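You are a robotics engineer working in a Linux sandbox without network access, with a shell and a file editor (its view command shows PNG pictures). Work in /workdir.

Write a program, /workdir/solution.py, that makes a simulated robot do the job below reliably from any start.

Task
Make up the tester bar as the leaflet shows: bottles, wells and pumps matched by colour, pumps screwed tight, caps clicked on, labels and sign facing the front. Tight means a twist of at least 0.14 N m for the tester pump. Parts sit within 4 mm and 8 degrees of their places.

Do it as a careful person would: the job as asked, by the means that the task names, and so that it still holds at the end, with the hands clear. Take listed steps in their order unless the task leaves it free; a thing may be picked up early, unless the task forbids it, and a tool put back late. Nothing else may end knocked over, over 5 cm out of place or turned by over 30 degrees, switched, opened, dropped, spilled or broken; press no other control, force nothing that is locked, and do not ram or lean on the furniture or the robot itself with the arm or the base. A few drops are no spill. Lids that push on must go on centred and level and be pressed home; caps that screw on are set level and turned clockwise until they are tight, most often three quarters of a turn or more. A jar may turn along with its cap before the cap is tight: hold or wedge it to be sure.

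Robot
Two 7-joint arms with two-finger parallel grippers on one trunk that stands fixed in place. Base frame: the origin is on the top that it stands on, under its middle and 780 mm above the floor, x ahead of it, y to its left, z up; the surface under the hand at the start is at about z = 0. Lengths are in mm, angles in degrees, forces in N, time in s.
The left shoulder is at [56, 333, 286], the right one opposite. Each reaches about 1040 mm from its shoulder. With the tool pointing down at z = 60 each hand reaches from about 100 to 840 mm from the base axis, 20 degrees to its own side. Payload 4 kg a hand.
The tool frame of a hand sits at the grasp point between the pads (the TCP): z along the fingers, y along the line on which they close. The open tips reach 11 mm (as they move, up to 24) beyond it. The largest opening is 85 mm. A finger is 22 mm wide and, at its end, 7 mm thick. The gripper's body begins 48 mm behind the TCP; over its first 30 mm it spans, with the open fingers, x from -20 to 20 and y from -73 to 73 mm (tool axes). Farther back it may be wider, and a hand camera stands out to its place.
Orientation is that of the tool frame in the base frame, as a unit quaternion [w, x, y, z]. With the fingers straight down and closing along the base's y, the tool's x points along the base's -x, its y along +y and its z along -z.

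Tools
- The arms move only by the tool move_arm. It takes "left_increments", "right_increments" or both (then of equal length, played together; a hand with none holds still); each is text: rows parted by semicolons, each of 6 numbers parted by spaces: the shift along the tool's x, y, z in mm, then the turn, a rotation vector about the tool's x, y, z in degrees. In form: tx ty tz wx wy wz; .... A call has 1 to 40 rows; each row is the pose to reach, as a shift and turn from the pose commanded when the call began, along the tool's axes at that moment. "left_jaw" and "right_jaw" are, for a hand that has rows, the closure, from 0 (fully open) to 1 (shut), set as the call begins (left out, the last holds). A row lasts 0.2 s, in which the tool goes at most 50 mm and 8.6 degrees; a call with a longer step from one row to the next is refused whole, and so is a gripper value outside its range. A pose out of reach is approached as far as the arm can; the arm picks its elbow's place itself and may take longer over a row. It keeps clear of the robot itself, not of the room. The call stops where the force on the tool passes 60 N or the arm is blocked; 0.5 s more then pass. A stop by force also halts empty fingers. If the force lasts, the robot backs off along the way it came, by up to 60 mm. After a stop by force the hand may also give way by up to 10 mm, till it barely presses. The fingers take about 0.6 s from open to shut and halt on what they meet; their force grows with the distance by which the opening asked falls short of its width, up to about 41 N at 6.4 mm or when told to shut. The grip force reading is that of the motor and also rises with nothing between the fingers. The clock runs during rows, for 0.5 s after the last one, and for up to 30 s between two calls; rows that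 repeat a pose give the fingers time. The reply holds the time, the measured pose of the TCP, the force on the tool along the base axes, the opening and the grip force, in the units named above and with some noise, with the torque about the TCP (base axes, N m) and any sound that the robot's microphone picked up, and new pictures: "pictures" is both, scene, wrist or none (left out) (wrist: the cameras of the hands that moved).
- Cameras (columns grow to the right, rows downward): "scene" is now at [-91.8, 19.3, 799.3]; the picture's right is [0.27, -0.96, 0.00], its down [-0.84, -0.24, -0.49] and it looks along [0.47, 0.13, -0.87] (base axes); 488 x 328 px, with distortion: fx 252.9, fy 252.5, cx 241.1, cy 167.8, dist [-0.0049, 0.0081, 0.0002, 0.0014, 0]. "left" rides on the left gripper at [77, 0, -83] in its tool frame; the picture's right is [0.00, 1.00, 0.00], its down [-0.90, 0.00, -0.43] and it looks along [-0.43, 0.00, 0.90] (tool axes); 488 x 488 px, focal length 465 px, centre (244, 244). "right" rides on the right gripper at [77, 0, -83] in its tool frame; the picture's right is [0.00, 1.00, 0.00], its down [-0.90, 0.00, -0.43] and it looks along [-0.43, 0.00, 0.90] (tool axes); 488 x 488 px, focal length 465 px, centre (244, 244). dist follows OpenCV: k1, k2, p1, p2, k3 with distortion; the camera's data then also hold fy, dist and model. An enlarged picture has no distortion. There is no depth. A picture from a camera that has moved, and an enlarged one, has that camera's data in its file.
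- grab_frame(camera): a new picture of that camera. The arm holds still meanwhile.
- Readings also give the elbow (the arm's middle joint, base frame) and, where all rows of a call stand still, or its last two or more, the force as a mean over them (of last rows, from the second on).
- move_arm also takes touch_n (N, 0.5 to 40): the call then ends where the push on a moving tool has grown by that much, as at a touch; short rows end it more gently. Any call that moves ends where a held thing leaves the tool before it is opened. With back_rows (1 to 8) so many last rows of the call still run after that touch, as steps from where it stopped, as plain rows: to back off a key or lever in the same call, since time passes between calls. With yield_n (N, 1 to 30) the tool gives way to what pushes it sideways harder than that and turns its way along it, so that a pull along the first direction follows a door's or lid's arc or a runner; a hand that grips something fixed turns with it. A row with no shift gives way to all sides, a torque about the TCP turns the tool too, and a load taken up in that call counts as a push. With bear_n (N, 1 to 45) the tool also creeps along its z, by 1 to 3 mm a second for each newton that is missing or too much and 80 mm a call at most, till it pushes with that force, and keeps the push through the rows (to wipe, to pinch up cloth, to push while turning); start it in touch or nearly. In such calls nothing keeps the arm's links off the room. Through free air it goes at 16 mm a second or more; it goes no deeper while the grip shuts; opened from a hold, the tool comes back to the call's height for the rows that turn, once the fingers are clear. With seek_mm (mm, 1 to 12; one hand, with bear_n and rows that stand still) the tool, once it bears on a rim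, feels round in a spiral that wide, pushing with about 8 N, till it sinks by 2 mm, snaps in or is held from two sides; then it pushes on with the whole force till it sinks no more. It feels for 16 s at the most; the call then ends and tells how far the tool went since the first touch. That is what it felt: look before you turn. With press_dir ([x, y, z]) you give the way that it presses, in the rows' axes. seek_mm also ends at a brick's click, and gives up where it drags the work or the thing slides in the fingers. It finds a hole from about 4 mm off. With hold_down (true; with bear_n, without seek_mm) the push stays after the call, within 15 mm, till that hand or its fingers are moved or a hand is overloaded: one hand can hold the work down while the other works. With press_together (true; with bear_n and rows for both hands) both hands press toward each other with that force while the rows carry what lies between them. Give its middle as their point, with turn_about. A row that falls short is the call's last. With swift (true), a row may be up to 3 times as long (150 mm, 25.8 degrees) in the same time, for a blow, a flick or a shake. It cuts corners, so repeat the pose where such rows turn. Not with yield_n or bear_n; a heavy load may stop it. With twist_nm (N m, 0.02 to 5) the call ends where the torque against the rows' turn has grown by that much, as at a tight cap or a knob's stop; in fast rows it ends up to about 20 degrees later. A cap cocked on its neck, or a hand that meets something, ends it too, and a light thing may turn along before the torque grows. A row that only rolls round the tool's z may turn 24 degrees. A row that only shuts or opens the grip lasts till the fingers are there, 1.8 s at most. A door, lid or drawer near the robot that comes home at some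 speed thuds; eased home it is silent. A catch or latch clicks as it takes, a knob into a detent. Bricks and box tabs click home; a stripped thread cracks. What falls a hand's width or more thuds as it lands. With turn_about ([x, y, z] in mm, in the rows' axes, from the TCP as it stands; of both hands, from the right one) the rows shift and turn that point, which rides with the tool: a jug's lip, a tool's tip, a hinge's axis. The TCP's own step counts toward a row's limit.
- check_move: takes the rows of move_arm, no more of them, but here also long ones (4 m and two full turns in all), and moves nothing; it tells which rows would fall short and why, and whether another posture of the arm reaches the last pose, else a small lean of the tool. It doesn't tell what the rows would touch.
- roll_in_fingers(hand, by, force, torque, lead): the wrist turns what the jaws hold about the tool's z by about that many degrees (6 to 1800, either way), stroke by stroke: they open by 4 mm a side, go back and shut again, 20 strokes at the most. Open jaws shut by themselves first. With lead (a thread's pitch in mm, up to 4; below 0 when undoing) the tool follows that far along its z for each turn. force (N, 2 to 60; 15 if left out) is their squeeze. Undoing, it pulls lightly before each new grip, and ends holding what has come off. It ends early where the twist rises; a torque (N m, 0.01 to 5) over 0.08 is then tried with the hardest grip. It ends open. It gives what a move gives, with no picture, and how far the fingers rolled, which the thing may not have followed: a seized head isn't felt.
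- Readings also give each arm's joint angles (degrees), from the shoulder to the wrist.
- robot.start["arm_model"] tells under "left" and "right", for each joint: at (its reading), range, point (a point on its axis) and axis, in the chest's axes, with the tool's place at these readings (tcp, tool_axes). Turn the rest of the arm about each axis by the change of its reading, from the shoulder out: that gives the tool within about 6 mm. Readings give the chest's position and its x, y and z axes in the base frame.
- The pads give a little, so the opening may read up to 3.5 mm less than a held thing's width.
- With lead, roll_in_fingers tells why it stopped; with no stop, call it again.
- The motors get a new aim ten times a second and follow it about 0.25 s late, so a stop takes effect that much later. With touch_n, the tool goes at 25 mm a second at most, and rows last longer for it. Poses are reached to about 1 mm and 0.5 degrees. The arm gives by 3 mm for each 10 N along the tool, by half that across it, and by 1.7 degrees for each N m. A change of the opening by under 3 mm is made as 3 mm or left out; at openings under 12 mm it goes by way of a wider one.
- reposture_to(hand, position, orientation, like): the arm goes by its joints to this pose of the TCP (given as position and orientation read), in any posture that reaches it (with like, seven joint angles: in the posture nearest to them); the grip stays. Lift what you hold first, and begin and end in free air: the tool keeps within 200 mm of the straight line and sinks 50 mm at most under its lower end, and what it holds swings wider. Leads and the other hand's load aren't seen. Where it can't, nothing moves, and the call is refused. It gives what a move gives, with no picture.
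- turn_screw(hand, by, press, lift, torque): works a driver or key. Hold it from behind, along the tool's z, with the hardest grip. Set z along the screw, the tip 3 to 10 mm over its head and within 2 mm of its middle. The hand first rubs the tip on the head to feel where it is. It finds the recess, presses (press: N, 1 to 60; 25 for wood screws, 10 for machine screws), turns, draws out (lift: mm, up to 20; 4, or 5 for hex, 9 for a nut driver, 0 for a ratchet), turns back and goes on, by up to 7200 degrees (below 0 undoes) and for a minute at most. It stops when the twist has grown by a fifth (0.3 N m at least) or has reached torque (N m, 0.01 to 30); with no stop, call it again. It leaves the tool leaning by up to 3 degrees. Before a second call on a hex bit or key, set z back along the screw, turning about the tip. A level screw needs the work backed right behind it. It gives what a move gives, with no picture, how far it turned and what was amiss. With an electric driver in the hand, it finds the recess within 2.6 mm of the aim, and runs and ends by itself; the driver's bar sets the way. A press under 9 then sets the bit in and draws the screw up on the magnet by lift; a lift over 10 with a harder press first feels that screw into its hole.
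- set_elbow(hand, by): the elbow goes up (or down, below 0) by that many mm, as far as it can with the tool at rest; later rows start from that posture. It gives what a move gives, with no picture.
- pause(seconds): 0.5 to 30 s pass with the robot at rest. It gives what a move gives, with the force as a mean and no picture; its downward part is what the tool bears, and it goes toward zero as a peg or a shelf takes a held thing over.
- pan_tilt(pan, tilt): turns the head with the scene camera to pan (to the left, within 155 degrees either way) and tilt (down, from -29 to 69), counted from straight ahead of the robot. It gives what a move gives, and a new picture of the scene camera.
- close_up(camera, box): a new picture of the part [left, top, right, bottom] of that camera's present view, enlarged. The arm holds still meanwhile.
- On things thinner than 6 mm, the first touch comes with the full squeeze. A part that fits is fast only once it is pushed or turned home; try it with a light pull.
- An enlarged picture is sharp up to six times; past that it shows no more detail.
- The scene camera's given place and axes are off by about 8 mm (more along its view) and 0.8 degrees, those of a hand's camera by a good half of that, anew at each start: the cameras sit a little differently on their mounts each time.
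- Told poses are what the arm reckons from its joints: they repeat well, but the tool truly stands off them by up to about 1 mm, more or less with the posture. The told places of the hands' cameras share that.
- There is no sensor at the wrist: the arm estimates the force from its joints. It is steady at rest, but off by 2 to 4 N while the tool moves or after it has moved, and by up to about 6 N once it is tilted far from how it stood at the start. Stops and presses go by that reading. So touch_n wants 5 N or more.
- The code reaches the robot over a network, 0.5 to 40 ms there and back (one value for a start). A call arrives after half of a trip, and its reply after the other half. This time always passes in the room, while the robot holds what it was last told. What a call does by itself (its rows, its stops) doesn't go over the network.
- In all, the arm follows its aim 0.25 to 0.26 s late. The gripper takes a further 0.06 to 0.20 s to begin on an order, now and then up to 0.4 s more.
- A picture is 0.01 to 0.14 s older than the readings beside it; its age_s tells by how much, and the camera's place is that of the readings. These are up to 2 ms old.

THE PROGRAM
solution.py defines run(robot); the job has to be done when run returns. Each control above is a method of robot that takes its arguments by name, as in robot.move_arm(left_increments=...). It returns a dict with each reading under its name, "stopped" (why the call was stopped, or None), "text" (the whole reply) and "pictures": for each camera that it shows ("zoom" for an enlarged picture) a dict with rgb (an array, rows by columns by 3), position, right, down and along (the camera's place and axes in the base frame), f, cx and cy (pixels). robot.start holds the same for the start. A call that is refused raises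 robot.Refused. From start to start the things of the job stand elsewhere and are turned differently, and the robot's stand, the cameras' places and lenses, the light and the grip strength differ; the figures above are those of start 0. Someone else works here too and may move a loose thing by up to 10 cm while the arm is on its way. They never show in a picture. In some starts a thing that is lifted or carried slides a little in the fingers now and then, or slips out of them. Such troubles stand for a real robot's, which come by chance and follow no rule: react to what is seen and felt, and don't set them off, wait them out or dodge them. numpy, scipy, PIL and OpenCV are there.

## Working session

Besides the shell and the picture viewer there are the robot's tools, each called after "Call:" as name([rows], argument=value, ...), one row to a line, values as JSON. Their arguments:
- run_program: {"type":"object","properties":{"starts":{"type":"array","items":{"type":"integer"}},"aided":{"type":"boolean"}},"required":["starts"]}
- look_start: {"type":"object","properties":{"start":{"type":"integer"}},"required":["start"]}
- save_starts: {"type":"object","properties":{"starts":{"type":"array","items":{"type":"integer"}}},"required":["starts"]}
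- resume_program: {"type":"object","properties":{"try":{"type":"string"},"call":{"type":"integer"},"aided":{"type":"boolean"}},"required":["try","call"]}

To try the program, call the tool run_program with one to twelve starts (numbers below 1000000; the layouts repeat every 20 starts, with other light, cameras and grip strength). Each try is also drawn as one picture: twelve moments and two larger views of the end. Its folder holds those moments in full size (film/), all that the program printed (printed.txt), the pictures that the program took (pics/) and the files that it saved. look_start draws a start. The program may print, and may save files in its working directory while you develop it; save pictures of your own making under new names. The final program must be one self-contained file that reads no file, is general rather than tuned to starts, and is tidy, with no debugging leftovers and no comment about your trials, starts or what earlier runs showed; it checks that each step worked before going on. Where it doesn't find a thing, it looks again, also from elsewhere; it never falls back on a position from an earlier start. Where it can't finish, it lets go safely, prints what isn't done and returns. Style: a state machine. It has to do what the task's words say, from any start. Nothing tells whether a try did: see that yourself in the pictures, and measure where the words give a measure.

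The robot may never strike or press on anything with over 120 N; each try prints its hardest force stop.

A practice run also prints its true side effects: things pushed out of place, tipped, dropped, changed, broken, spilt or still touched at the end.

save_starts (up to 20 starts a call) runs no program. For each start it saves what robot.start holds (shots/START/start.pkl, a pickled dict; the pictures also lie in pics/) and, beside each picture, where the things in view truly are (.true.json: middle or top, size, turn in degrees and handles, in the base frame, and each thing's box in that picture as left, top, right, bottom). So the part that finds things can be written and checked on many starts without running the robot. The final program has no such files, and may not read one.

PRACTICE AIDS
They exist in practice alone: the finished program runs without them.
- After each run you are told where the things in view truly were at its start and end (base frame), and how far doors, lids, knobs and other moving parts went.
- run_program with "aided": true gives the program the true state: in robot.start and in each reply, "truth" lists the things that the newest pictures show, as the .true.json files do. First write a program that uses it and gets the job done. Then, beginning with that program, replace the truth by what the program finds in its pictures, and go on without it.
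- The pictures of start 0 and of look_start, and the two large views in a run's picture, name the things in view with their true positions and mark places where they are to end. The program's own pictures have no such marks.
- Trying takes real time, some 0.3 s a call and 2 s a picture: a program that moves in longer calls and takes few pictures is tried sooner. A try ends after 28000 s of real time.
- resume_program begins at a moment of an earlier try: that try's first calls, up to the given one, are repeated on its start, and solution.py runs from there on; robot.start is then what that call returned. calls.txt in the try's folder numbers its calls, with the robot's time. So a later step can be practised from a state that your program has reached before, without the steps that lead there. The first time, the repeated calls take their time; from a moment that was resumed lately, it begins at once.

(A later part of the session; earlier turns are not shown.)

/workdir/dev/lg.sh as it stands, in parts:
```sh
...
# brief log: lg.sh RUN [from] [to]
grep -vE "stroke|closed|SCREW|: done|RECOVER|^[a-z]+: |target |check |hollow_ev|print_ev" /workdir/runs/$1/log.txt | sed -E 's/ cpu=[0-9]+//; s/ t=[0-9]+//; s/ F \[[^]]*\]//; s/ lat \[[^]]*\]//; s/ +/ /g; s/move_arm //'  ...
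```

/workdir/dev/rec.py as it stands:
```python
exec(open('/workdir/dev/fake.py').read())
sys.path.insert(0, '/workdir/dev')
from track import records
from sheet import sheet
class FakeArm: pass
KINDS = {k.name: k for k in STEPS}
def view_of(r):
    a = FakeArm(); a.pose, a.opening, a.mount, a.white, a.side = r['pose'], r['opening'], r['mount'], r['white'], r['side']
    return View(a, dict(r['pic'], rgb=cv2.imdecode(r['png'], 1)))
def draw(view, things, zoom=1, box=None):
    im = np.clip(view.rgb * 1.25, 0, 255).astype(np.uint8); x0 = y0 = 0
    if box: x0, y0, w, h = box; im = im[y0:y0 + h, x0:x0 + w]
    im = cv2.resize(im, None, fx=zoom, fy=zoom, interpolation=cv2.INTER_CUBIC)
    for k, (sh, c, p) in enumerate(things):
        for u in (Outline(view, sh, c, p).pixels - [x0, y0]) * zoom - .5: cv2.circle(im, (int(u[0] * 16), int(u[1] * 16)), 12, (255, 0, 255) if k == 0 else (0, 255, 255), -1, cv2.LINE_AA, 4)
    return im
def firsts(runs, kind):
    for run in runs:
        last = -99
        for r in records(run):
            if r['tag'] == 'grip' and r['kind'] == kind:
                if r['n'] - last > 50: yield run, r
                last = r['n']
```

Call:
run_program(starts=[4,8,14,1], aided=true)

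```text
start 4: the program ran to its end; ended at 1564 s after 983 calls; force stops 0; side effects: none; picture: runs/019_start4/film.png
truly, at the start (base frame, mm): tester bottle middle [335.0, 615.0, 66.0], turned -82.0 degrees; tester bottle middle [421.0, 603.0, 66.0], turned -177.0 degrees; tester bottle middle [348.0, 541.0, 66.0], turned -29.0 degrees; tester bottle middle [415.0, 522.0, 66.0], turned -96.0 degrees; tester sign middle [245.0, 575.0, 29.0], turned -90.0 degrees; tester pump middle [440.0, -171.0, 79.0], turned -90.0 degrees; dust cap middle [217.0, -168.0, 25.0], turned 180.0 degrees; tester pump middle [370.0, -171.0, 79.0], turned -90.0 degrees; dust cap middle [200.0, -248.0, 21.0], turned -78.0 degrees; tester pump middle [440.0, -241.0, 79.0], turned -90.0 degrees; dust cap middle [280.0, -181.0, 21.0], turned 101.0 degrees; tester pump middle [370.0, -241.0, 79.0], turned -90.0 degrees; dust cap middle [281.0, -240.0, 25.0], turned 180.0 degrees; flip lid middle [655.0, 65.0, 265.0], turned to -0.0 degrees (shut 0.0, open 165.0); conditioner bottle middle [593.0, 148.0, 161.0], turned -89.0 degrees; flip lid middle [655.0, -107.0, 270.0], turned to -0.0 degrees (shut 0.0, open 165.0)
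truly, at the end (base frame, mm): tester bottle middle [260.0, 387.0, 82.0], turned -91.0 degrees; tester bottle middle [260.0, 309.0, 82.0], turned -92.0 degrees; tester bottle middle [260.0, 231.0, 82.0], turned -91.0 degrees; tester bottle middle [260.0, 153.0, 82.0], turned -92.0 degrees; tester sign middle [205.0, 271.0, 45.0], turned -90.0 degrees; tester pump middle [260.0, 387.0, 107.0], turned 148.0 degrees; dust cap middle [260.0, 387.0, 160.0], turned -20.0 degrees; tester pump middle [260.0, 309.0, 107.0], turned -131.0 degrees; dust cap middle [260.0, 231.0, 160.0], turned -170.0 degrees; tester pump middle [260.0, 231.0, 107.0], turned -130.0 degrees; dust cap middle [260.0, 153.0, 160.0], turned -139.0 degrees; tester pump middle [260.0, 153.0, 107.0], turned 147.0 degrees; dust cap middle [260.0, 309.0, 160.0], turned 160.0 degrees; hair towel middle [72.0, 878.0, 29.0], its own corners [[171.0, 935.0, 3.0], [51.0, 852.0, 5.0], [-33.0, 941.0, 3.0], [194.0, 868.0, 9.0]], 19% lying open; lab beaker middle [395.0, 725.0, 48.0], turned 180.0 degrees
truly, parts that move: flip lid turns from 0 (shut) to 165 (open) degrees: -0 at the start, -0 to -0 on the way, -0 at the end; flip lid turns from 0 (shut) to 165 (open) degrees: -0 at the start, -0 to -0 on the way, -0 at the end; flip lid turns from 0 (shut) to 165 (open) degrees: -0 at the start, -0 to -0 on the way, -0 at the end; price checker switch slides from 0 (shut) to 14 (open) mm: 0 at the start, 0 to 0 on the way, 0 at the end; flip lid turns from 0 (shut) to 165 (open) degrees: -0 at the start, -0 to -0 on the way, -0 at the end; ticket printer switch slides from 0 (shut) to 14 (open) mm: 0 at the start, 0 to 0 on the way, 0 at the end; print key slides from 0 (shut) to 4 (open) mm: -0 at the start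, -0 to -0 on the way, -0 at the end; kitchen scale tare button slides from 0 (shut) to 2 (open) mm: -0 at the start, -0 to -0 on the way, -0 at the end

start 8: the program ran to its end; ended at 1489 s after 930 calls; force stops 0; side effects: none; picture: runs/019_start8/film.png
truly, at the start (base frame, mm): tester bottle middle [272.0, 605.0, 66.0], turned -171.0 degrees; tester bottle middle [381.0, 607.0, 66.0], turned 21.0 degrees; tester bottle middle [290.0, 525.0, 66.0], turned -70.0 degrees; tester bottle middle [365.0, 522.0, 66.0], turned -96.0 degrees; tester sign middle [195.0, 575.0, 29.0], turned -90.0 degrees; tester pump middle [390.0, -171.0, 79.0], turned -90.0 degrees; dust cap middle [167.0, -168.0, 25.0], turned 180.0 degrees; tester pump middle [320.0, -171.0, 79.0], turned -90.0 degrees; dust cap middle [167.0, -240.0, 25.0], turned 180.0 degrees; tester pump middle [390.0, -241.0, 79.0], turned -90.0 degrees; dust cap middle [231.0, -168.0, 25.0], turned 180.0 degrees; tester pump middle [320.0, -241.0, 79.0], turned -90.0 degrees; dust cap middle [246.0, -247.0, 21.0], turned -148.0 degrees; flip lid middle [605.0, 65.0, 265.0], turned to -0.0 degrees (shut 0.0, open 165.0); flip lid middle [605.0, -107.0, 270.0], turned to -0.0 degrees (shut 0.0, open 165.0); conditioner bottle middle [530.0, 142.0, 161.0], turned -90.0 degrees
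truly, at the end (base frame, mm): tester bottle middle [211.0, 386.0, 82.0], turned -90.0 degrees; tester bottle middle [210.0, 309.0, 82.0], turned -92.0 degrees; tester bottle middle [210.0, 231.0, 82.0], turned -90.0 degrees; tester bottle middle [210.0, 153.0, 82.0], turned -93.0 degrees; tester sign middle [155.0, 270.0, 45.0], turned -90.0 degrees; tester pump middle [211.0, 386.0, 112.0], turned 51.0 degrees; dust cap middle [210.0, 309.0, 160.0], turned 44.0 degrees; tester pump middle [210.0, 309.0, 107.0], turned 46.0 degrees; dust cap middle [210.0, 153.0, 160.0], turned -2.0 degrees; tester pump middle [210.0, 231.0, 107.0], turned -71.0 degrees; dust cap middle [210.0, 231.0, 160.0], turned -15.0 degrees; tester pump middle [210.0, 153.0, 107.0], turned 128.0 degrees; dust cap middle [247.0, -249.0, 21.0], turned -58.0 degrees; tester bar middle [193.0, 270.0, 29.0], turned -90.0 degrees; leaflet middle [375.0, 252.0, 133.0], turned -88.0 degrees; kit board middle [295.0, 200.0, 49.0], turned -90.0 degrees
truly, parts that move: flip lid turns from 0 (shut) to 165 (open) degrees: -0 at the start, -0 to -0 on the way, -0 at the end; flip lid turns from 0 (shut) to 165 (open) degrees: -0 at the start, -0 to -0 on the way, -0 at the end; flip lid turns from 0 (shut) to 165 (open) degrees: -0 at the start, -0 to -0 on the way, -0 at the end; price checker switch slides from 0 (shut) to 14 (open) mm: 0 at the start, 0 to 0 on the way, 0 at the end; ticket printer switch slides from 0 (shut) to 14 (open) mm: 0 at the start, 0 to 0 on the way, 0 at the end; roll cover turns from 0 (shut) to 110 (open) degrees: -0 at the start, -0 to -0 on the way, -0 at the end; flip lid turns from 0 (shut) to 165 (open) degrees: 0 at the start, 0 to 0 on the way, -0 at the end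; kitchen scale tare button slides from 0 (shut) to 2 (open) mm: -0 at the start, -0 to -0 on the way, -0 at the end

start 14: the program ran to its end; ended at 1751 s after 1118 calls; force stops 0; side effects: none; picture: runs/019_start14/film.png
truly, at the start (base frame, mm): tester bottle middle [273.0, 574.0, 66.0], turned -61.0 degrees; tester bottle middle [363.0, 560.0, 66.0], turned -104.0 degrees; tester bottle middle [290.0, 475.0, 66.0], turned -70.0 degrees; tester bottle middle [365.0, 472.0, 66.0], turned -96.0 degrees; tester sign middle [195.0, 525.0, 29.0], turned -90.0 degrees; tester pump middle [390.0, -221.0, 79.0], turned -90.0 degrees; dust cap middle [167.0, -218.0, 25.0], turned 180.0 degrees; tester pump middle [320.0, -221.0, 79.0], turned -90.0 degrees; dust cap middle [167.0, -290.0, 25.0], turned 180.0 degrees; tester pump middle [390.0, -291.0, 79.0], turned -90.0 degrees; dust cap middle [231.0, -218.0, 25.0], turned 180.0 degrees; tester pump middle [320.0, -291.0, 79.0], turned -90.0 degrees; dust cap middle [221.0, -278.0, 21.0], turned -89.0 degrees; conditioner bottle middle [527.0, 285.0, 161.0], turned -90.0 degrees; conditioner bottle middle [523.0, 362.0, 161.0], turned -90.0 degrees; conditioner bottle middle [541.0, 203.0, 161.0], turned -89.0 degrees
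truly, at the end (base frame, mm): tester bottle middle [210.0, 337.0, 82.0], turned -92.0 degrees; tester bottle middle [210.0, 260.0, 82.0], turned -93.0 degrees; tester bottle middle [210.0, 181.0, 82.0], turned -93.0 degrees; tester bottle middle [210.0, 103.0, 82.0], turned -93.0 degrees; tester sign middle [155.0, 220.0, 45.0], turned -90.0 degrees; tester pump middle [210.0, 260.0, 107.0], turned -120.0 degrees; dust cap middle [210.0, 181.0, 160.0], turned 63.0 degrees; tester pump middle [210.0, 181.0, 107.0], turned -111.0 degrees; tester pump middle [210.0, 103.0, 107.0], turned 146.0 degrees; dust cap middle [219.0, -278.0, 21.0], turned -179.0 degrees; tester bar middle [193.0, 220.0, 29.0], turned -90.0 degrees; leaflet middle [364.0, 220.0, 133.0], turned -90.0 degrees; kit board middle [295.0, 150.0, 49.0], turned -90.0 degrees; conditioner bottle middle [527.0, 285.0, 161.0], turned -90.0 degrees; lab beaker middle [345.0, 675.0, 48.0], turned 180.0 degrees; conditioner bottle middle [541.0, 203.0, 161.0], turned -89.0 degrees
truly, parts that move: flip lid turns from 0 (shut) to 165 (open) degrees: -0 at the start, -0 to -0 on the way, -0 at the end; flip lid turns from 0 (shut) to 165 (open) degrees: -0 at the start, -0 to -0 on the way, -0 at the end; flip lid turns from 0 (shut) to 165 (open) degrees: -0 at the start, -0 to -0 on the way, -0 at the end; price checker switch slides from 0 (shut) to 14 (open) mm: 0 at the start, 0 to 0 on the way, 0 at the end; ticket printer switch slides from 0 (shut) to 14 (open) mm: 0 at the start, 0 to 0 on the way, 0 at the end; print key slides from 0 (shut) to 4 (open) mm: -0 at the start, -0 to -0 on the way, -0 at the end; flip lid turns from 0 (shut) to 165 (open) degrees: 0 at the start, 0 to 0 on the way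, -0 at the end; kitchen scale tare button slides from 0 (shut) to 2 (open) mm: -0 at the start, -0 to -0 on the way, -0 at the end

start 1: the program ran to its end; ended at 1885 s after 1211 calls; force stops 0; side effects: none; picture: runs/019_start1/film.png
truly, at the start (base frame, mm): tester bottle middle [335.0, 615.0, 66.0], turned -82.0 degrees; tester bottle middle [429.0, 618.0, 66.0], turned 64.0 degrees; tester bottle middle [340.0, 525.0, 66.0], turned -70.0 degrees; tester bottle middle [415.0, 522.0, 66.0], turned -96.0 degrees; tester sign middle [245.0, 575.0, 29.0], turned -90.0 degrees; tester pump middle [440.0, -171.0, 79.0], turned -90.0 degrees; dust cap middle [217.0, -168.0, 25.0], turned 180.0 degrees; tester pump middle [370.0, -171.0, 79.0], turned -90.0 degrees; dust cap middle [221.0, -249.0, 21.0], turned 97.0 degrees; tester pump middle [440.0, -241.0, 79.0], turned -90.0 degrees; dust cap middle [281.0, -168.0, 25.0], turned 180.0 degrees; tester pump middle [370.0, -241.0, 79.0], turned -90.0 degrees; dust cap middle [281.0, -240.0, 25.0], turned 180.0 degrees; lab beaker middle [395.0, 725.0, 48.0], turned 180.0 degrees; flip lid middle [655.0, -9.0, 265.0], turned to -0.0 degrees (shut 0.0, open 165.0); flip lid middle [655.0, -107.0, 270.0], turned to -0.0 degrees (shut 0.0, open 165.0)
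truly, at the end (base frame, mm): tester bottle middle [260.0, 386.0, 82.0], turned -91.0 degrees; tester bottle middle [260.0, 309.0, 82.0], turned -92.0 degrees; tester bottle middle [260.0, 231.0, 82.0], turned -93.0 degrees; tester bottle middle [260.0, 152.0, 82.0], turned -93.0 degrees; tester sign middle [205.0, 270.0, 45.0], turned -90.0 degrees; tester pump middle [260.0, 386.0, 107.0], turned 107.0 degrees; dust cap middle [260.0, 386.0, 160.0], turned 21.0 degrees; tester pump middle [260.0, 309.0, 107.0], turned 49.0 degrees; dust cap middle [260.0, 152.0, 160.0], turned -109.0 degrees; tester pump middle [260.0, 231.0, 107.0], turned -153.0 degrees; dust cap middle [260.0, 231.0, 160.0], turned 161.0 degrees; tester pump middle [260.0, 152.0, 107.0], turned 146.0 degrees; dust cap middle [260.0, 309.0, 160.0], turned 158.0 degrees; hair towel middle [72.0, 878.0, 29.0], its own corners [[171.0, 935.0, 3.0], [51.0, 852.0, 5.0], [-33.0, 941.0, 3.0], [194.0, 868.0, 9.0]], 19% lying open; lab beaker middle [395.0, 725.0, 48.0], turned 180.0 degrees
truly, parts that move: flip lid turns from 0 (shut) to 165 (open) degrees: -0 at the start, -0 to -0 on the way, -0 at the end; flip lid turns from 0 (shut) to 165 (open) degrees: -0 at the start, -0 to -0 on the way, -0 at the end; flip lid turns from 0 (shut) to 165 (open) degrees: -0 at the start, -0 to -0 on the way, -0 at the end; flip lid turns from 0 (shut) to 165 (open) degrees: -0 at the start, -0 to -0 on the way, -0 at the end; flip lid turns from 0 (shut) to 165 (open) degrees: -0 at the start, -0 to -0 on the way, -0 at the end; price checker switch slides from 0 (shut) to 14 (open) mm: 0 at the start, 0 to 0 on the way, 0 at the end; ticket printer switch slides from 0 (shut) to 14 (open) mm: 0 at the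 start, 0 to 0 on the way, 0 at the end; kitchen scale tare button slides from 0 (shut) to 2 (open) mm: -0 at the start, -0 to -0 on the way, -0 at the end
```

```bash
cd /workdir && for s in 4 8 14 1; do echo "== $s"; grep -E "TROUBLE|STOP [a-z]|REFUSED|thud|Traceback|Error|END" runs/019_start$s/log.txt | sed -E 's/ +/ /g' | cut -c1-170 | uniq -c; done
```

```text
== 4
      1 END calls 983 pics 100 t=1564 []
== 8
      1 TROUBLE #630 screw there is no free way for the right arm
      1 TROUBLE #632 screw there is no free way for the right arm
      1 TROUBLE #634 screw there is no free way for the right arm
      1 TROUBLE #635 screw there is no free way for the right arm
      1 TROUBLE #636 screw there is no free way for the right arm
      1 TROUBLE #637 screw there is no free way for the right arm
      1 TROUBLE #638 screw there is no free way for the right arm
      1 TROUBLE #639 screw there is no free way for the right arm
      1  REFUSED reposture_to it found no way there; nothing moved
      1 TROUBLE #929 finish the right arm fell short of its aim (out of reach)
      1 END calls 929 pics 98 t=1489 ['pump of the brown well', 'cap of the brown well']
== 14
      1  #260 move_arm STOP stopped in row 8 (left hand): the held thing left the tool; the comman L [202.1, -24.6, 132.4] R [169.8, -709.7, 379.8]
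      1 TROUBLE #260 carry the left arm fell short of its aim (stopped in row 8 (left hand): the held thing left the tool; the commanded pose is now the measured one)
      1  #326 move_arm STOP stopped in row 2 (left hand): the held thing left the tool; the comman L [195.1, -76.6, 108.6] R [169.9, -709.7, 379.7]
      1 TROUBLE #326 carry the left arm fell short of its aim (stopped in row 2 (left hand): the held thing left the tool; the commanded pose is now the measured one)
      1 TROUBLE #1022 choose no cap can be got for its place
      1 TROUBLE #1027 choose no cap can be got for its place
      1 TROUBLE #1032 choose no cap can be got for its place
      1 TROUBLE #1118 finish the right arm fell short of its aim (out of reach)
      1 END calls 1118 pics 112 t=1751 ['cap of the green well']
== 1
      1 TROUBLE #16 survey no camera gets there
      1  #738 move_arm STOP stopped in row 10 (left hand): the held thing left the tool; the comma L [279.9, 2.0, 68.8] R [170.1, -710.2, 379.8]
      1 TROUBLE #738 carry the left arm fell short of its aim (stopped in row 10 (left hand): the held thing left the tool; the commanded pose is now the measured one)
      1 TROUBLE #775 pick the fingers did not close well on the blue cap
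      1  REFUSED reposture_to it found no way there; nothing moved
      1  #1052 move_arm STOP stopped in row 4 (right hand): the held thing left the tool; the comma L [170.3, 710.5, 379.6] R [244.5, -9.3, 82.7]
      1 TROUBLE #1052 pick the red sign is not in the fingers
      1  #1082 move_arm STOP stopped in row 5 (right hand): the held thing left the tool; the comma L [170.3, 710.5, 379.6] R [245.5, -10.0, 82.8]
      1 TROUBLE #1082 pick the red sign is not in the fingers
      1  #1112 move_arm STOP stopped in row 4 (right hand): the held thing left the tool; the comma L [170.3, 710.5, 379.6] R [245.6, -9.6, 83.6]
      1 TROUBLE #1112 pick the red sign is not in the fingers
      1 TROUBLE #1151 seat the red sign is not in the fingers
      1 TROUBLE #1169 choose no hand gets there
      1 TROUBLE #1180 choose no hand gets there
      1 TROUBLE #1191 choose no hand gets there
      1 TROUBLE #1202 choose no hand gets there
      1 END calls 1210 pics 140 t=1885 ['sign']
```

```bash
cd /workdir && cat dev/lg.sh; echo; awk '/^#6[0-9][0-9] |#62[0-9]|#63[0-9]/' runs/019_start8/log.txt | sed -E 's/ +/ /g' | cut -c1-220 | head -30; echo ======; grep -n "" runs/019_start1/log.txt | sed -E 's/ +/ /g' | awk -F'#' '{split($2,a," "); if (a[1]+0>=1000) print}' | cut -c1-260
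```

```text
#!/bin/bash
# brief log: lg.sh RUN [from] [to]
grep -vE "stroke|closed|SCREW|: done|RECOVER|^[a-z]+: |target |check |hollow_ev|print_ev" /workdir/runs/$1/log.txt | sed -E 's/ cpu=[0-9]+//; s/ t=[0-9]+//; s/ F \[[^]]*\]//; s/ lat \[[^]]*\]//; s/ +/ /g; s/move_arm //' | cut -c1-150 | sed -n "${2:-5},${3:-999}p"

 #621 poke [1.2 0. ] gap 9.9 lat [0. 1.1] F [-0.1 -0.9 -0.5] touch
 #625 poke [0. 0.] gap 0.6 lat [-0. 0.6] F [-0.6 -0.4 1.2] touch
 #630 check m 0.79 d 1.3 a 140.0
#630 t=1036 cpu=37 SCREW 
TROUBLE #630 screw there is no free way for the right arm
#630 t=1036 cpu=37 RECOVER 
#632 t=1041 cpu=37 SCREW 
TROUBLE #632 screw there is no free way for the right arm
#632 t=1041 cpu=38 RECOVER 
#634 t=1044 cpu=38 SCREW 
TROUBLE #634 screw there is no free way for the right arm
#634 t=1044 cpu=39 RECOVER 
#635 t=1045 cpu=39 SCREW 
TROUBLE #635 screw there is no free way for the right arm
#635 t=1045 cpu=40 RECOVER 
#636 t=1047 cpu=40 SCREW 
TROUBLE #636 screw there is no free way for the right arm
#636 t=1047 cpu=41 RECOVER 
#637 t=1048 cpu=41 SCREW 
TROUBLE #637 screw there is no free way for the right arm
#637 t=1048 cpu=41 RECOVER 
#638 t=1050 cpu=41 SCREW 
TROUBLE #638 screw there is no free way for the right arm
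#638 t=1050 cpu=42 RECOVER 
#639 t=1051 cpu=42 SCREW 
TROUBLE #639 screw there is no free way for the right arm
#639 t=1051 cpu=43 RECOVER 
======
219: #1009 closed open 3.8 F [ 0.3 0.2 -2. ]
220: #1010 way 0 250
221: #1016 grip [ 0. 0. -0. -0. 0. 0.] m 0.72>0.66 open 3.8 TRUE [-0.8 -0.4 6.5] tilt 3
222: #1023 poke [0. 0.] gap 8.3 lat [-0.8 -0.1] F [-0.6 -0.6 -1.8] touch
223:#1032 t=1579 cpu=47 PICK right red sign at [243.8 -8.8 29. ] slant 0 w4.41 cost 24 lean 0/0 side -90/90 final well None
224: #1051 closed open 3.8 F [ 0.3 1.6 -0.2]
225: #1052 move_arm STOP stopped in row 4 (right hand): the held thing left the tool; the comma L [170.3, 710.5, 379.6] R [244.5, -9.3, 82.7]
226:TROUBLE #1052 pick the red sign is not in the fingers
228:#1052 t=1616 cpu=47 RECOVER 
230:#1069 t=1641 cpu=48 PICK right red sign at [245. -9.5 29. ] slant 0 w4.41 cost 15 lean 0/0 side -90/90 final well None
231: #1081 closed open 3.8 F [0. 1.1 0.7]
232: #1082 move_arm STOP stopped in row 5 (right hand): the held thing left the tool; the comma L [170.3, 710.5, 379.6] R [245.5, -10.0, 82.8]
233:TROUBLE #1082 pick the red sign is not in the fingers
235:#1082 t=1662 cpu=49 RECOVER 
237:#1099 t=1686 cpu=50 PICK right red sign at [245.2 -9.7 29. ] slant 0 w4.41 cost 15 lean 0/0 side -89/90 final well None
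238: #1111 closed open 3.8 F [-0.1 1.2 0.6]
239: #1112 move_arm STOP stopped in row 4 (right hand): the held thing left the tool; the comma L [170.3, 710.5, 379.6] R [245.6, -9.6, 83.6]
240:TROUBLE #1112 pick the red sign is not in the fingers
242:#1112 t=1707 cpu=50 RECOVER 
244:#1129 t=1731 cpu=52 PICK right red sign at [245. -10.1 29. ] slant 0 w4.41 cost 15 lean 0/0 side -89/90 final well None
245: #1138 closed open 3.8 F [0.1 1.8 0.3]
246: #1139 way 55.0 260
247: #1144 grip [ 0. 0. 0. -0. -0. -0.] m 0.82>0.77 open 3.8 TRUE [-0.2 -0.4 3.9] tilt 1
248: #1144 target [0.1 0.3] m 0.75
249:TROUBLE #1151 seat the red sign is not in the fingers
251:#1151 t=1768 cpu=52 RECOVER 
253:TROUBLE #1169 choose no hand gets there
255:#1169 t=1796 cpu=53 RECOVER 
257:TROUBLE #1180 choose no hand gets there
259:#1180 t=1820 cpu=54 RECOVER 
261:TROUBLE #1191 choose no hand gets there
263:#1191 t=1845 cpu=54 RECOVER 
265:TROUBLE #1202 choose no hand gets there
267:#1202 t=1869 cpu=54 RECOVER 
268:#1203 t=1871 cpu=54 REVIEW 
269:#1203 t=1871 cpu=54 FINISH 
```

```bash
cd /workdir && sed -E 's/ +/ /g' runs/019_start14/log.txt | awk -F'#' '{split($2,a," "); n=a[1]+0; if ((n>=225 && n<=400) || (n>=980 && n<1060)) print}' | cut -c1-240
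```

```text
 #230 grip [-0. 0. 0. 0. 0. 0.] m 0.44>0.44 open 30.7 TRUE [-1.6 -0.3 1.3] tilt 0
 #237 poke [0. 0.] gap 1.6 lat [-0.3 0.1] F [-1.2 0.3 2.6] touch
#247 t=403 cpu=26 PICK left green bottle at [195.8 -60.2 66. ] slant 0 w32.65 cost 0 lean 0/0 side -87/90 final well 3
 #257 closed open 30.7 F [-0.6 -0.5 2.1]
 #258 way 0 160
 #260 move_arm STOP stopped in row 8 (left hand): the held thing left the tool; the comman L [202.1, -24.6, 132.4] R [169.8, -709.7, 379.8]
TROUBLE #260 carry the left arm fell short of its aim (stopped in row 8 (left hand): the held thing left the tool; the commanded pose is now the measured one)
#260 t=423 cpu=26 RECOVER 
#277 t=445 cpu=28 PICK left green bottle at [240.1 -0.4 23.9] slant 90 w48.65 cost 78 lean 0/0 side 62/-90 STAGE well 3
 #289 closed open 46.1 F [-1.7 0.1 -0.3]
 #290 way 0 110
 #295 grip [-0. -0. 0. 0. 0. -0.] m 0.57>0.26 open 46.1 TRUE [-1.1 -0.1 0. ] tilt 90
 #302 poke [0. 0.] gap 1.5 lat [0.2 0. ] F [-1.7 0.3 1.8] touch
#311 t=496 cpu=29 PICK left green bottle at [196.6 -60.3 23.9] slant 90 w48.65 cost 47 lean 45/45 side 89/-90 STAGE well 3
 #324 closed open 46.1 F [-1.6 0.3 -0.3]
 #326 move_arm STOP stopped in row 2 (left hand): the held thing left the tool; the comman L [195.1, -76.6, 108.6] R [169.9, -709.7, 379.7]
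TROUBLE #326 carry the left arm fell short of its aim (stopped in row 2 (left hand): the held thing left the tool; the commanded pose is now the measured one)
#326 t=520 cpu=29 RECOVER 
#344 t=544 cpu=31 PICK left green bottle at [196.9 -63.1 23.9] slant 90 w48.65 cost 47 lean 45/45 side 89/-90 STAGE well 3
 #358 closed open 46.1 F [-0.8 -0.6 0.7]
 #367 grip [ 0. 0. 0. 0. -0. 0.] m 0.46>0.37 open 46.1 TRUE [-1.2 -0.3 0.3] tilt 0
 #374 poke [0. 0.] gap 0.7 lat [-0. 0.1] F [-0.5 0.9 2.1] touch
#384 t=601 cpu=32 PICK left green bottle at [196.4 -61.3 66. ] slant 0 w32.65 cost 0 lean 0/0 side 180/-90 final well 3
 #394 closed open 30.7 F [-1.2 1.1 0.9]
 #395 way 0 160
 #400 grip [ 0. -0. 0. 0. -0. -0.] m 0.46>0.40 open 30.7 TRUE [-1.1 -0.1 0.1] tilt 0
 #400 target [0. 0.1] m 0.92
#984 t=1535 cpu=47 PICK left blue cap at [ 167.3 -291.5 25. ] slant 0 w26.69 cost 11 lean 15/15 side 80/-40 final well 2
 #997 closed open 26.1 F [-0.4 0. 0.3]
 #998 way 55.0 235
 #1003 grip [ 0.8 -0.1 0.6 0. -0. -0. ] m 0.64>0.75 open 26.1 TRUE [-0.6 -0.1 0.6] tilt 0
 #1003 target [ 1. -0.2] m 0.79
 #1006 grip [-0.1 -0.1 -0.2 0. 0. -0.1] m 0.80>0.81 open 26.1 TRUE [-1.2 -0. -0.3] tilt 0
 #1006 target [ 0.9 -0.2] m 0.80
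 #1009 poke [0. 0.] gap 2.3 lat [-0.1 0. ] F [-2.1 -0.9 2.5] touch
 #1010 push z 143.6 20 F [-1. -0.6 2.9] False
 #1011 heard: snap
 #1011 push z 135.7 28 F [-2. -0.1 24. ] True
 #1016 check m 0.73 d 0.6 a 120.0
TROUBLE #1022 choose no cap can be got for its place
#1022 t=1596 cpu=50 RECOVER 
TROUBLE #1027 choose no cap can be got for its place
#1027 t=1602 cpu=51 RECOVER 
TROUBLE #1032 choose no cap can be got for its place
#1032 t=1607 cpu=52 RECOVER 
#1048 t=1635 cpu=53 PICK left red sign at [201.9 522. 29. ] slant 0 w4.28 cost 37 lean 8/8 side 90/-90 STAGE well None
 #1058 closed open 4.1 F [-2.3 -0.1 1.4]
```

```bash
cd /workdir && for r in runs/01[5-9]_start*; do [ -f $r/log.txt ] || continue; echo "== $r"; sed -E 's/ +/ /g; s/ t=[0-9]+ cpu=[0-9]+//; s/ F \[[^]]*\]//; s/ lat \[[^]]*\]//; s/grip \[[^]]*\]/grip/' $r/log.txt | awk '/PICK.*sign/{p=1} p' | grep -E "PICK|grip|poke|TROUBLE|check" | sed -E 's/red sign at//; s/slant 0 //; s/ well None//' | cut -c1-110 | head -9; done 2>/dev/null | tail -90
```

```text
== runs/018_start14
#1124 PICK left  [195.7 525.6 29. ] w4 cost 35 lean 8/8 side 90/90 STAGE
TROUBLE #1136 carry the left arm was stopped on its way (stopped (left hand): the held thing left the tool; th
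TROUBLE #1151 choose no sign can be got for its place
TROUBLE #1156 choose no sign can be got for its place
TROUBLE #1161 choose no sign can be got for its place
== runs/018_start2
#947 PICK left  [250.5 528.2 29. ] w4 cost 32 lean 0/0 side -90/-90 STAGE
 #967 grip m 0.74>0.78 open 4.0 TRUE [-1.8 0.4 2.2] tilt 1
 #974 poke [0. 0.] gap 2.8 touch
#983 PICK right  [246.3 -59.1 29. ] w4 cost 21 lean 0/0 side 90/90 final
 #1007 grip m 0.76>0.77 open 4.0 TRUE [ 0.6 -0.3 -0.3] tilt 0
 #1009 poke [0. 0.] gap 1.1 touch
 #1014 check m 0.48 d 0.4 a 0.1
== runs/018_start4
#381 PICK left  [249.9 571.7 29. ] w4 cost 19 lean 0/0 side 90/90 STAGE
 #401 grip m 0.65>0.72 open 4.0 TRUE [2.4 0.3 3.8] tilt 2
 #408 poke [0. 0.] gap 5.2 touch
#417 PICK right  [226.7 -8.3 29. ] w4 cost 8 lean 0/0 side 90/90 final
 #444 grip m 0.69>0.71 open 4.0 TRUE [1. 0.6 0. ] tilt 0
 #448 poke [0. 0.] gap 0.5 touch
 #453 check m 0.56 d 1.3 a 0.1
== runs/018_start5
#822 PICK left  [249.8 576.7 29. ] w4 cost 30 lean 0/0 side -90/-90 STAGE
 #841 grip m 0.80>0.80 open 4.2 TRUE [ 0.5 -1.5 -0.3] tilt 0
 #848 poke [0. 0.] gap -0.4 touch
#857 PICK right  [244.7 -10.5 29. ] w4 cost 20 lean 0/0 side 90/90 final
 #881 grip m 0.78>0.81 open 4.2 TRUE [ 0.5 -0.6 -0.4] tilt 0
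 #883 poke [0. 0.] gap 0.9 touch
 #888 check m 0.36 d 0.6 a 0.2
== runs/018_start6
#1052 PICK left  [249.5 578.5 29. ] w4 cost 31 lean 0/0 side -90/-90 STAGE
 #1072 grip m 0.61>0.65 open 3.9 TRUE [-0.4 -0.1 -0.2] tilt 0
 #1079 poke [0. 0.] gap -0.0 touch
#1088 PICK right  [244.7 -10.2 29. ] w4 cost 20 lean 0/0 side 90/90 final
 #1113 grip m 0.83>0.86 open 3.9 TRUE [ 0.3 -0.4 0.5] tilt 0
 #1120 poke [0. 0.] gap 0.9 touch
 #1125 check m 0.32 d 0.6 a 0.2
TROUBLE #1125 check the red sign is not in its place
check: the red sign is not in its place
== runs/018_start8
#847 PICK left  [198.9 578.3 29. ] w4 cost 39 lean 0/0 side -90/-90 STAGE
 #867 grip m 0.76>0.88 open 4.0 TRUE [ 0.3 -0.5 0. ] tilt 0
 #874 poke [0. 0.] gap -0.0 touch
#883 PICK right  [194.7 -8.4 29. ] w4 cost 29 lean 8/8 side -90/-90 final
 #910 grip m 0.81>0.87 open 4.0 TRUE [-2.5 0.4 0.5] tilt 0
 #912 poke [0. 0.] gap 8.9 touch
 #916 poke [1. 1.6] gap 1.2 touch
 #921 check m 0.78 d 0.4 a 0.3
TROUBLE #922 finish the right arm fell short of its aim (out of reach)
== runs/019_start1
#997 PICK left  [249.3 578.2 29. ] w4.28 cost 34 lean 0/0 side 90/-90 STAGE
 #1016 grip m 0.72>0.66 open 3.8 TRUE [-0.8 -0.4 6.5] tilt 3
 #1023 poke [0. 0.] gap 8.3 touch
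#1032 PICK right  [243.8 -8.8 29. ] w4.41 cost 24 lean 0/0 side -90/90 final
TROUBLE #1052 pick the red sign is not in the fingers
#1069 PICK right  [245. -9.5 29. ] w4.41 cost 15 lean 0/0 side -90/90 final
TROUBLE #1082 pick the red sign is not in the fingers
#1099 PICK right  [245.2 -9.7 29. ] w4.41 cost 15 lean 0/0 side -89/90 final
TROUBLE #1112 pick the red sign is not in the fingers
== runs/019_start14
#1048 PICK left  [201.9 522. 29. ] w4.28 cost 37 lean 8/8 side 90/-90 STAGE
 #1066 grip m 0.67>0.69 open 4.1 TRUE [-0.9 0.1 0.3] tilt 0
 #1073 poke [0. 0.] gap 1.4 touch
#1082 PICK right  [195.1 -62.6 29. ] w4.41 cost 23 lean 0/0 side -91/90 final
 #1105 grip m 0.78>0.81 open 4.1 TRUE [-1.4 0.6 -0. ] tilt 0
 #1112 poke [0. 0.] gap 1.8 touch
 #1117 check m 0.91 d 0.6 a 1.9
TROUBLE #1118 finish the right arm fell short of its aim (out of reach)
== runs/019_start4
#908 PICK left  [249.8 577.9 29. ] w4.28 cost 35 lean 0/0 side 90/-90 STAGE
 #927 grip m 0.59>0.66 open 4.0 TRUE [ 0.8 -0.4 -0.9] tilt 0
 #934 poke [0. 0.] gap -0.7 touch
#943 PICK right  [226.4 -10.5 29. ] w4.41 cost 25 lean 0/0 side -90/90 final
 #968 grip m 0.73>0.62 open 4.0 TRUE [ 0.8 0.6 -0.1] tilt 0
 #970 poke [0. 0.] gap -0.2 touch
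 #975 check m 0.84 d 0.5 a 1.4
== runs/019_start8
#829 PICK left  [197.9 574. 29. ] w4.28 cost 42 lean 0/0 side 90/-45 STAGE
 #849 grip m 0.60>0.71 open 4.0 TRUE [-0.6 -0.2 -0.5] tilt 0
 #852 grip m 0.74>0.74 open 4.0 TRUE [ -0.4 0.1 -14.3] tilt 0
 #859 poke [0. 0.] gap -8.2 NO TOUCH
#868 PICK right  [194.9 -8.8 29. ] w4.41 cost 31 lean 8/8 side 135/-90 final
 #896 grip m 0.63>0.70 open 4.0 TRUE [-1.8 0.7 0.2] tilt 0
 #903 poke [0. 0.] gap 8.7 touch
 #907 poke [1. 1.6] gap 12.1 touch
 #911 poke [-1. -1.6] gap 12.1 touch
```

```bash
cd /workdir && ls runs/019_start1 | head -8; sed -n '1046,1054p;1078,1084p;1136,1153p' runs/019_start1/calls.txt | cut -c1-230; grep -E "TRUE" runs/019_start1/log.txt | sed -E 's/ +/ /g; s/grip \[[^]]*\]//' | awk '{printf "%s %s %s %s %s %s | ", $1,$5,$7,$8,$9,$10} END {print ""}'
```

```text
calls.txt
d0129_target.jpg
d0141_check.jpg
d0166_target.jpg
d0169_target.jpg
d0175_check.jpg
d0200_target.jpg
d0212_check.jpg
1046 1609.0 s move_arm
1047 1610.2 s move_arm
1048 1611.2 s move_arm
1049 1612.1 s move_arm
1050 1613.0 s move_arm
1051 1614.7 s move_arm
1052 1616.1 s move_arm
1053 1617.5 s move_arm
1054 1619.2 s move_arm
1078 1656.8 s move_arm
1079 1657.7 s move_arm
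1080 1658.6 s move_arm
1081 1660.3 s move_arm
1082 1661.7 s move_arm
1083 1663.0 s move_arm
1084 1664.5 s move_arm
1136 1745.3 s move_arm
1137 1746.4 s move_arm
1138 1748.1 s move_arm
1139 1749.6 s move_arm
1140 1750.5 s move_arm
1141 1758.2 s move_arm
1142 1759.8 s move_arm
1143 1760.5 s move_arm
1144 1760.5 s grab_frame
1145 1761.5 s move_arm
1146 1762.5 s move_arm
1147 1763.3 s move_arm
1148 1764.3 s move_arm
1149 1765.2 s move_arm
1150 1766.1 s move_arm
1151 1767.5 s move_arm
1152 1768.8 s move_arm
1153 1770.3 s move_arm
#129 30.7 [-0.1 -0.7 0.2] tilt | #166 30.7 [0.6 0.3 6.7] tilt | #169 30.7 [ 0.4 0.1 -0.3] | #200 30.7 [-0.2 0.2 0.1] tilt | #239 30.7 [-7. -0.4 23.2] tilt | #242 30.7 [1.8 0.6 0.2] tilt | #303 29.4 [-0.2 -0.2 0.3] tilt | #308 29.4 [-0.8 -0.2 0.1] tilt | #385 30.1 [-0.7 -0. 0.4] tilt | #391 30.1 [-0.8 -0.4 0.2] tilt | #465 29.4 [-0.7 -0.1 0.7] tilt | #471 29.4 [-0.8 0.1 0.7] tilt | #553 29.4 [-1.2 -0.4 1. ] | #559 29.4 [-1.6 -0.3 0.4] tilt | #706 25.9 [-1.1 -0.1 0.2] tilt | #709 25.9 [0.6 0.2 0.1] tilt | #819 25.9 [ 1.6 -0.4 -1. | #866 25.9 [ 1. -0.4 -0.2] | #905 25.9 [0.5 0.1 0.2] tilt | #939 26.2 [-1. -0.6 0.4] tilt | #968 26.2 [0.6 0. 0.2] tilt | #1016 3.8 [-0.8 -0.4 6.5] tilt | #1144 3.8 [-0.2 -0.4 3.9] tilt | 
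```

```bash
cd /workdir && cat dev/fake.py dev/p6.py dev/pics.py; head -12 runs/019_start1/log.txt | cut -c1-200; ls runs/019_start1/pics | head -8
```

```text
import sys, glob, pickle, json, time
import numpy as np
np.set_printoptions(suppress=True, precision=1, linewidth=200)
src = ''.join(open(f).read() for f in sorted(glob.glob('/workdir/src/p*.py')))
exec(compile(src, 'sol', 'exec'))
class Fake:
    class Refused(Exception): pass
    def __init__(s, n): s.start = pickle.load(open('/workdir/shots/%d/start.pkl' % n, 'rb'))
def made(n, dx=0, dy=0, upto=3):
    job = Job(Fake(n)); w = job.world
    w.bar = shift(260 + dx, 270 + dy, 24) @ turn(z=180); w.colours = list(COLOURS)
    w.leaflet = shift(420 - 97 + dx, 255 + dy, 0) @ turn(z=180)
    for k, kind in enumerate(STEPS[:upto]):
        for i in range(4):
            p = w.parts[4 * k + i]; p.pose = w.bar @ well_place(i) @ shift(z=[0, 102, 119][k]); p.loose = False
            job.tasks[4 * k + i].part = p; job.tasks[4 * k + i].done = True
    return job
exec(open('/workdir/dev/fake.py').read())
def kit(job, dx, dy):
    w = job.world
    for p, (x, y, yaw) in zip(w.parts[:4], ((335, 615, -82), (413, 610, -104), (340, 525, -70), (415, 522, -96))):
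        if p.loose: p.pose = shift(x + dx, y + dy, 8) @ turn(z=yaw - 90)
    for p, (x, y) in zip(w.parts[4:8], ((440, -171), (370, -171), (440, -241), (370, -241))):
        w.rack.append(block(shift(x + dx, y + dy), 0, RACK, 38, 38))
        if p.loose: p.pose = shift(x + dx, y + dy, RACK)
    for p, (x, y) in zip(w.parts[8:12], ((217, -168), (217, -240), (281, -168), (281, -240))):
        if p.loose: p.pose = shift(x + dx, y + dy, 8)
    w.parts[12].pose = shift(245 + dx, 575 + dy, 8) @ turn(z=180)
def way_of(job, part, plan):
    arm = plan.arm; w = job.world; arm.pose = raised(part.pose @ plan.hold, 20)
    goal = raised(plan.target @ plan.hold, part.kind.entry * plan.final + 28)
    ob = Obstacles(w.blocks(part) + w.margins()); load = part.shape.balls
    balls = np.vstack([hand_balls(plan.grip.width), np.c_[apply(inverse(plan.hold), load[:, :3]), load[:, 3] + 3]])
    for ahead in (0,) if part.kind is BOTTLES else (55, 0):
        way = arm.low_way(goal, w.lane(arm.pose[:3, 3], goal[:3, 3], ahead), ob, balls)
        if way: return 'a%d ' % ahead + ' '.join('%.0f' % (p @ inverse(plan.hold))[2, 3] for p in way[::4])
if __name__ == '__main__':
  for dx, dy in ((0, 0), (-50, 0), (-50, -50))[int(sys.argv[1]):int(sys.argv[2])]:
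    job = made(0, dx, dy, 0); kit(job, dx, dy); w = job.world; print(dx, dy)
    while not all(t.done for t in job.tasks):
        t0 = time.time(); kind = [t for t in job.tasks if not t.done][0].kind; best = None
        pairs = [(t, w.parts[k]) for k, t in enumerate(job.tasks) if t.kind is kind and not t.done]
        for stops in range(3):
            for t, p in pairs:
                plan = job.planner(p).route(job.goal(t), stops)
                if plan and (best is None or plan.cost < best[0].cost): best = plan, t, p
            if best and best[0].cost < 50 * (stops + 1): break
        plan, t, p = best; job.arm = plan.arm
        print(' ', p, plan.arm.side[0], 'h%d' % plan.grip.height, 'c%.0f' % plan.cost, 'lean %.0f' % (180 - slant(plan.target @ plan.hold)), '' if plan.final else 'STAGE', way_of(job, p, plan), end=' ')
        p.pose = plan.target
        if plan.final:
            t.done, t.part, p.loose = True, p, False
            if kind is PUMPS: sp, st = job.planner(p).screwing(p.pose); job.arm = sp.arm; print('screw', sp.arm.side[0], st, 'c%.0f' % sp.cost, end=' '); p.pose = raised(p.pose, -5)
        print('%.0fs' % (time.time() - t0))
exec(open('/workdir/dev/rec.py').read())
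import re, os
def run_views(run):
    """all hand pictures of a run: {number: View}, the job with mounts, bar and colours set"""
    log = open('/workdir/runs/%s/log.txt' % run).read()
    job = Job(Fake(0)); arms = {a.side: a for a in job.arms}
    for side, a in arms.items():
        m = re.search(side + r' mount \[(.*?)\] bar \[(.*?)\] (\S+)', log)
        a.mount = np.array(m.group(1).split(), float); job.bars[a] = job.world.bar = shift(*np.array(m.group(2).split(), float)) @ turn(z=float(m.group(3)))
    job.world.colours = list(COLOURS)
    files = sorted(glob.glob('/workdir/runs/%s/pics/*_left.json' % run) + glob.glob('/workdir/runs/%s/pics/*_right.json' % run), key=lambda f: int(os.path.basename(f).split('_')[0]))
    def view(f, opening=85):
        d = json.load(open(f)); a = arms[f.split('_')[-1][:-5]]
        cam = shift(*d['position']); cam[:3, :3] = Rotation.from_matrix(np.array([d['right'], d['down'], d['along']]).T).as_matrix()
        a.pose, a.opening = cam @ inverse(CAMERA_IN_TOOL), opening
        return View(a, dict(d, rgb=cv2.imread(f[:-4] + 'png')[:, :, ::-1]))
    files = {int(os.path.basename(f).split('_')[0]): f for f in files if not os.path.basename(f).startswith('000')}
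    for side in arms: balance_white(view([f for f in files.values() if side in f.split('_')[-1]][0]))
    return job, files, view
#4 t=5 cpu=0 SURVEY 
TROUBLE #16 survey no camera gets there
survey: no camera gets there
#16 t=26 cpu=1 RECOVER 
#17 t=28 cpu=1 SURVEY 
  right mount [ -0.6  -2.5 -17.    0.3   0.2  -0.5] bar [260.3 269.5  23.6] 180.0
  left mount [  0.2   2.7 -13.1   0.2   0.   -0.3] bar [260.2 270.2  24. ] 179.8
  ['brown', 'orange', 'yellow', 'green'] leaflet [421.7 250.1  -0. ] clutter [([353.0, -144.0], [17.0, 12.0]), ([255.0, -314.0], [30.0, 18.0]), ([355.0, -270.0], [12.0, 17.0]), ([417.0, -206.0], [72.0
  brown bottle [335.8 615.2  66. ] | orange bottle [429.7 618.   66. ] | yellow bottle [340.3 525.2  66. ] | green bottle [415.4 521.8  66. ] | brown pump [ 439.4 -172.2  121. ] | orange pump [ 369.5 
   print_evidence -0.41
   print_evidence 1.00
   print_evidence -1.00
000_left.json
000_left.png
000_right.json
000_right.png
000_scene.json
000_scene.png
015_right.json
015_right.png
```

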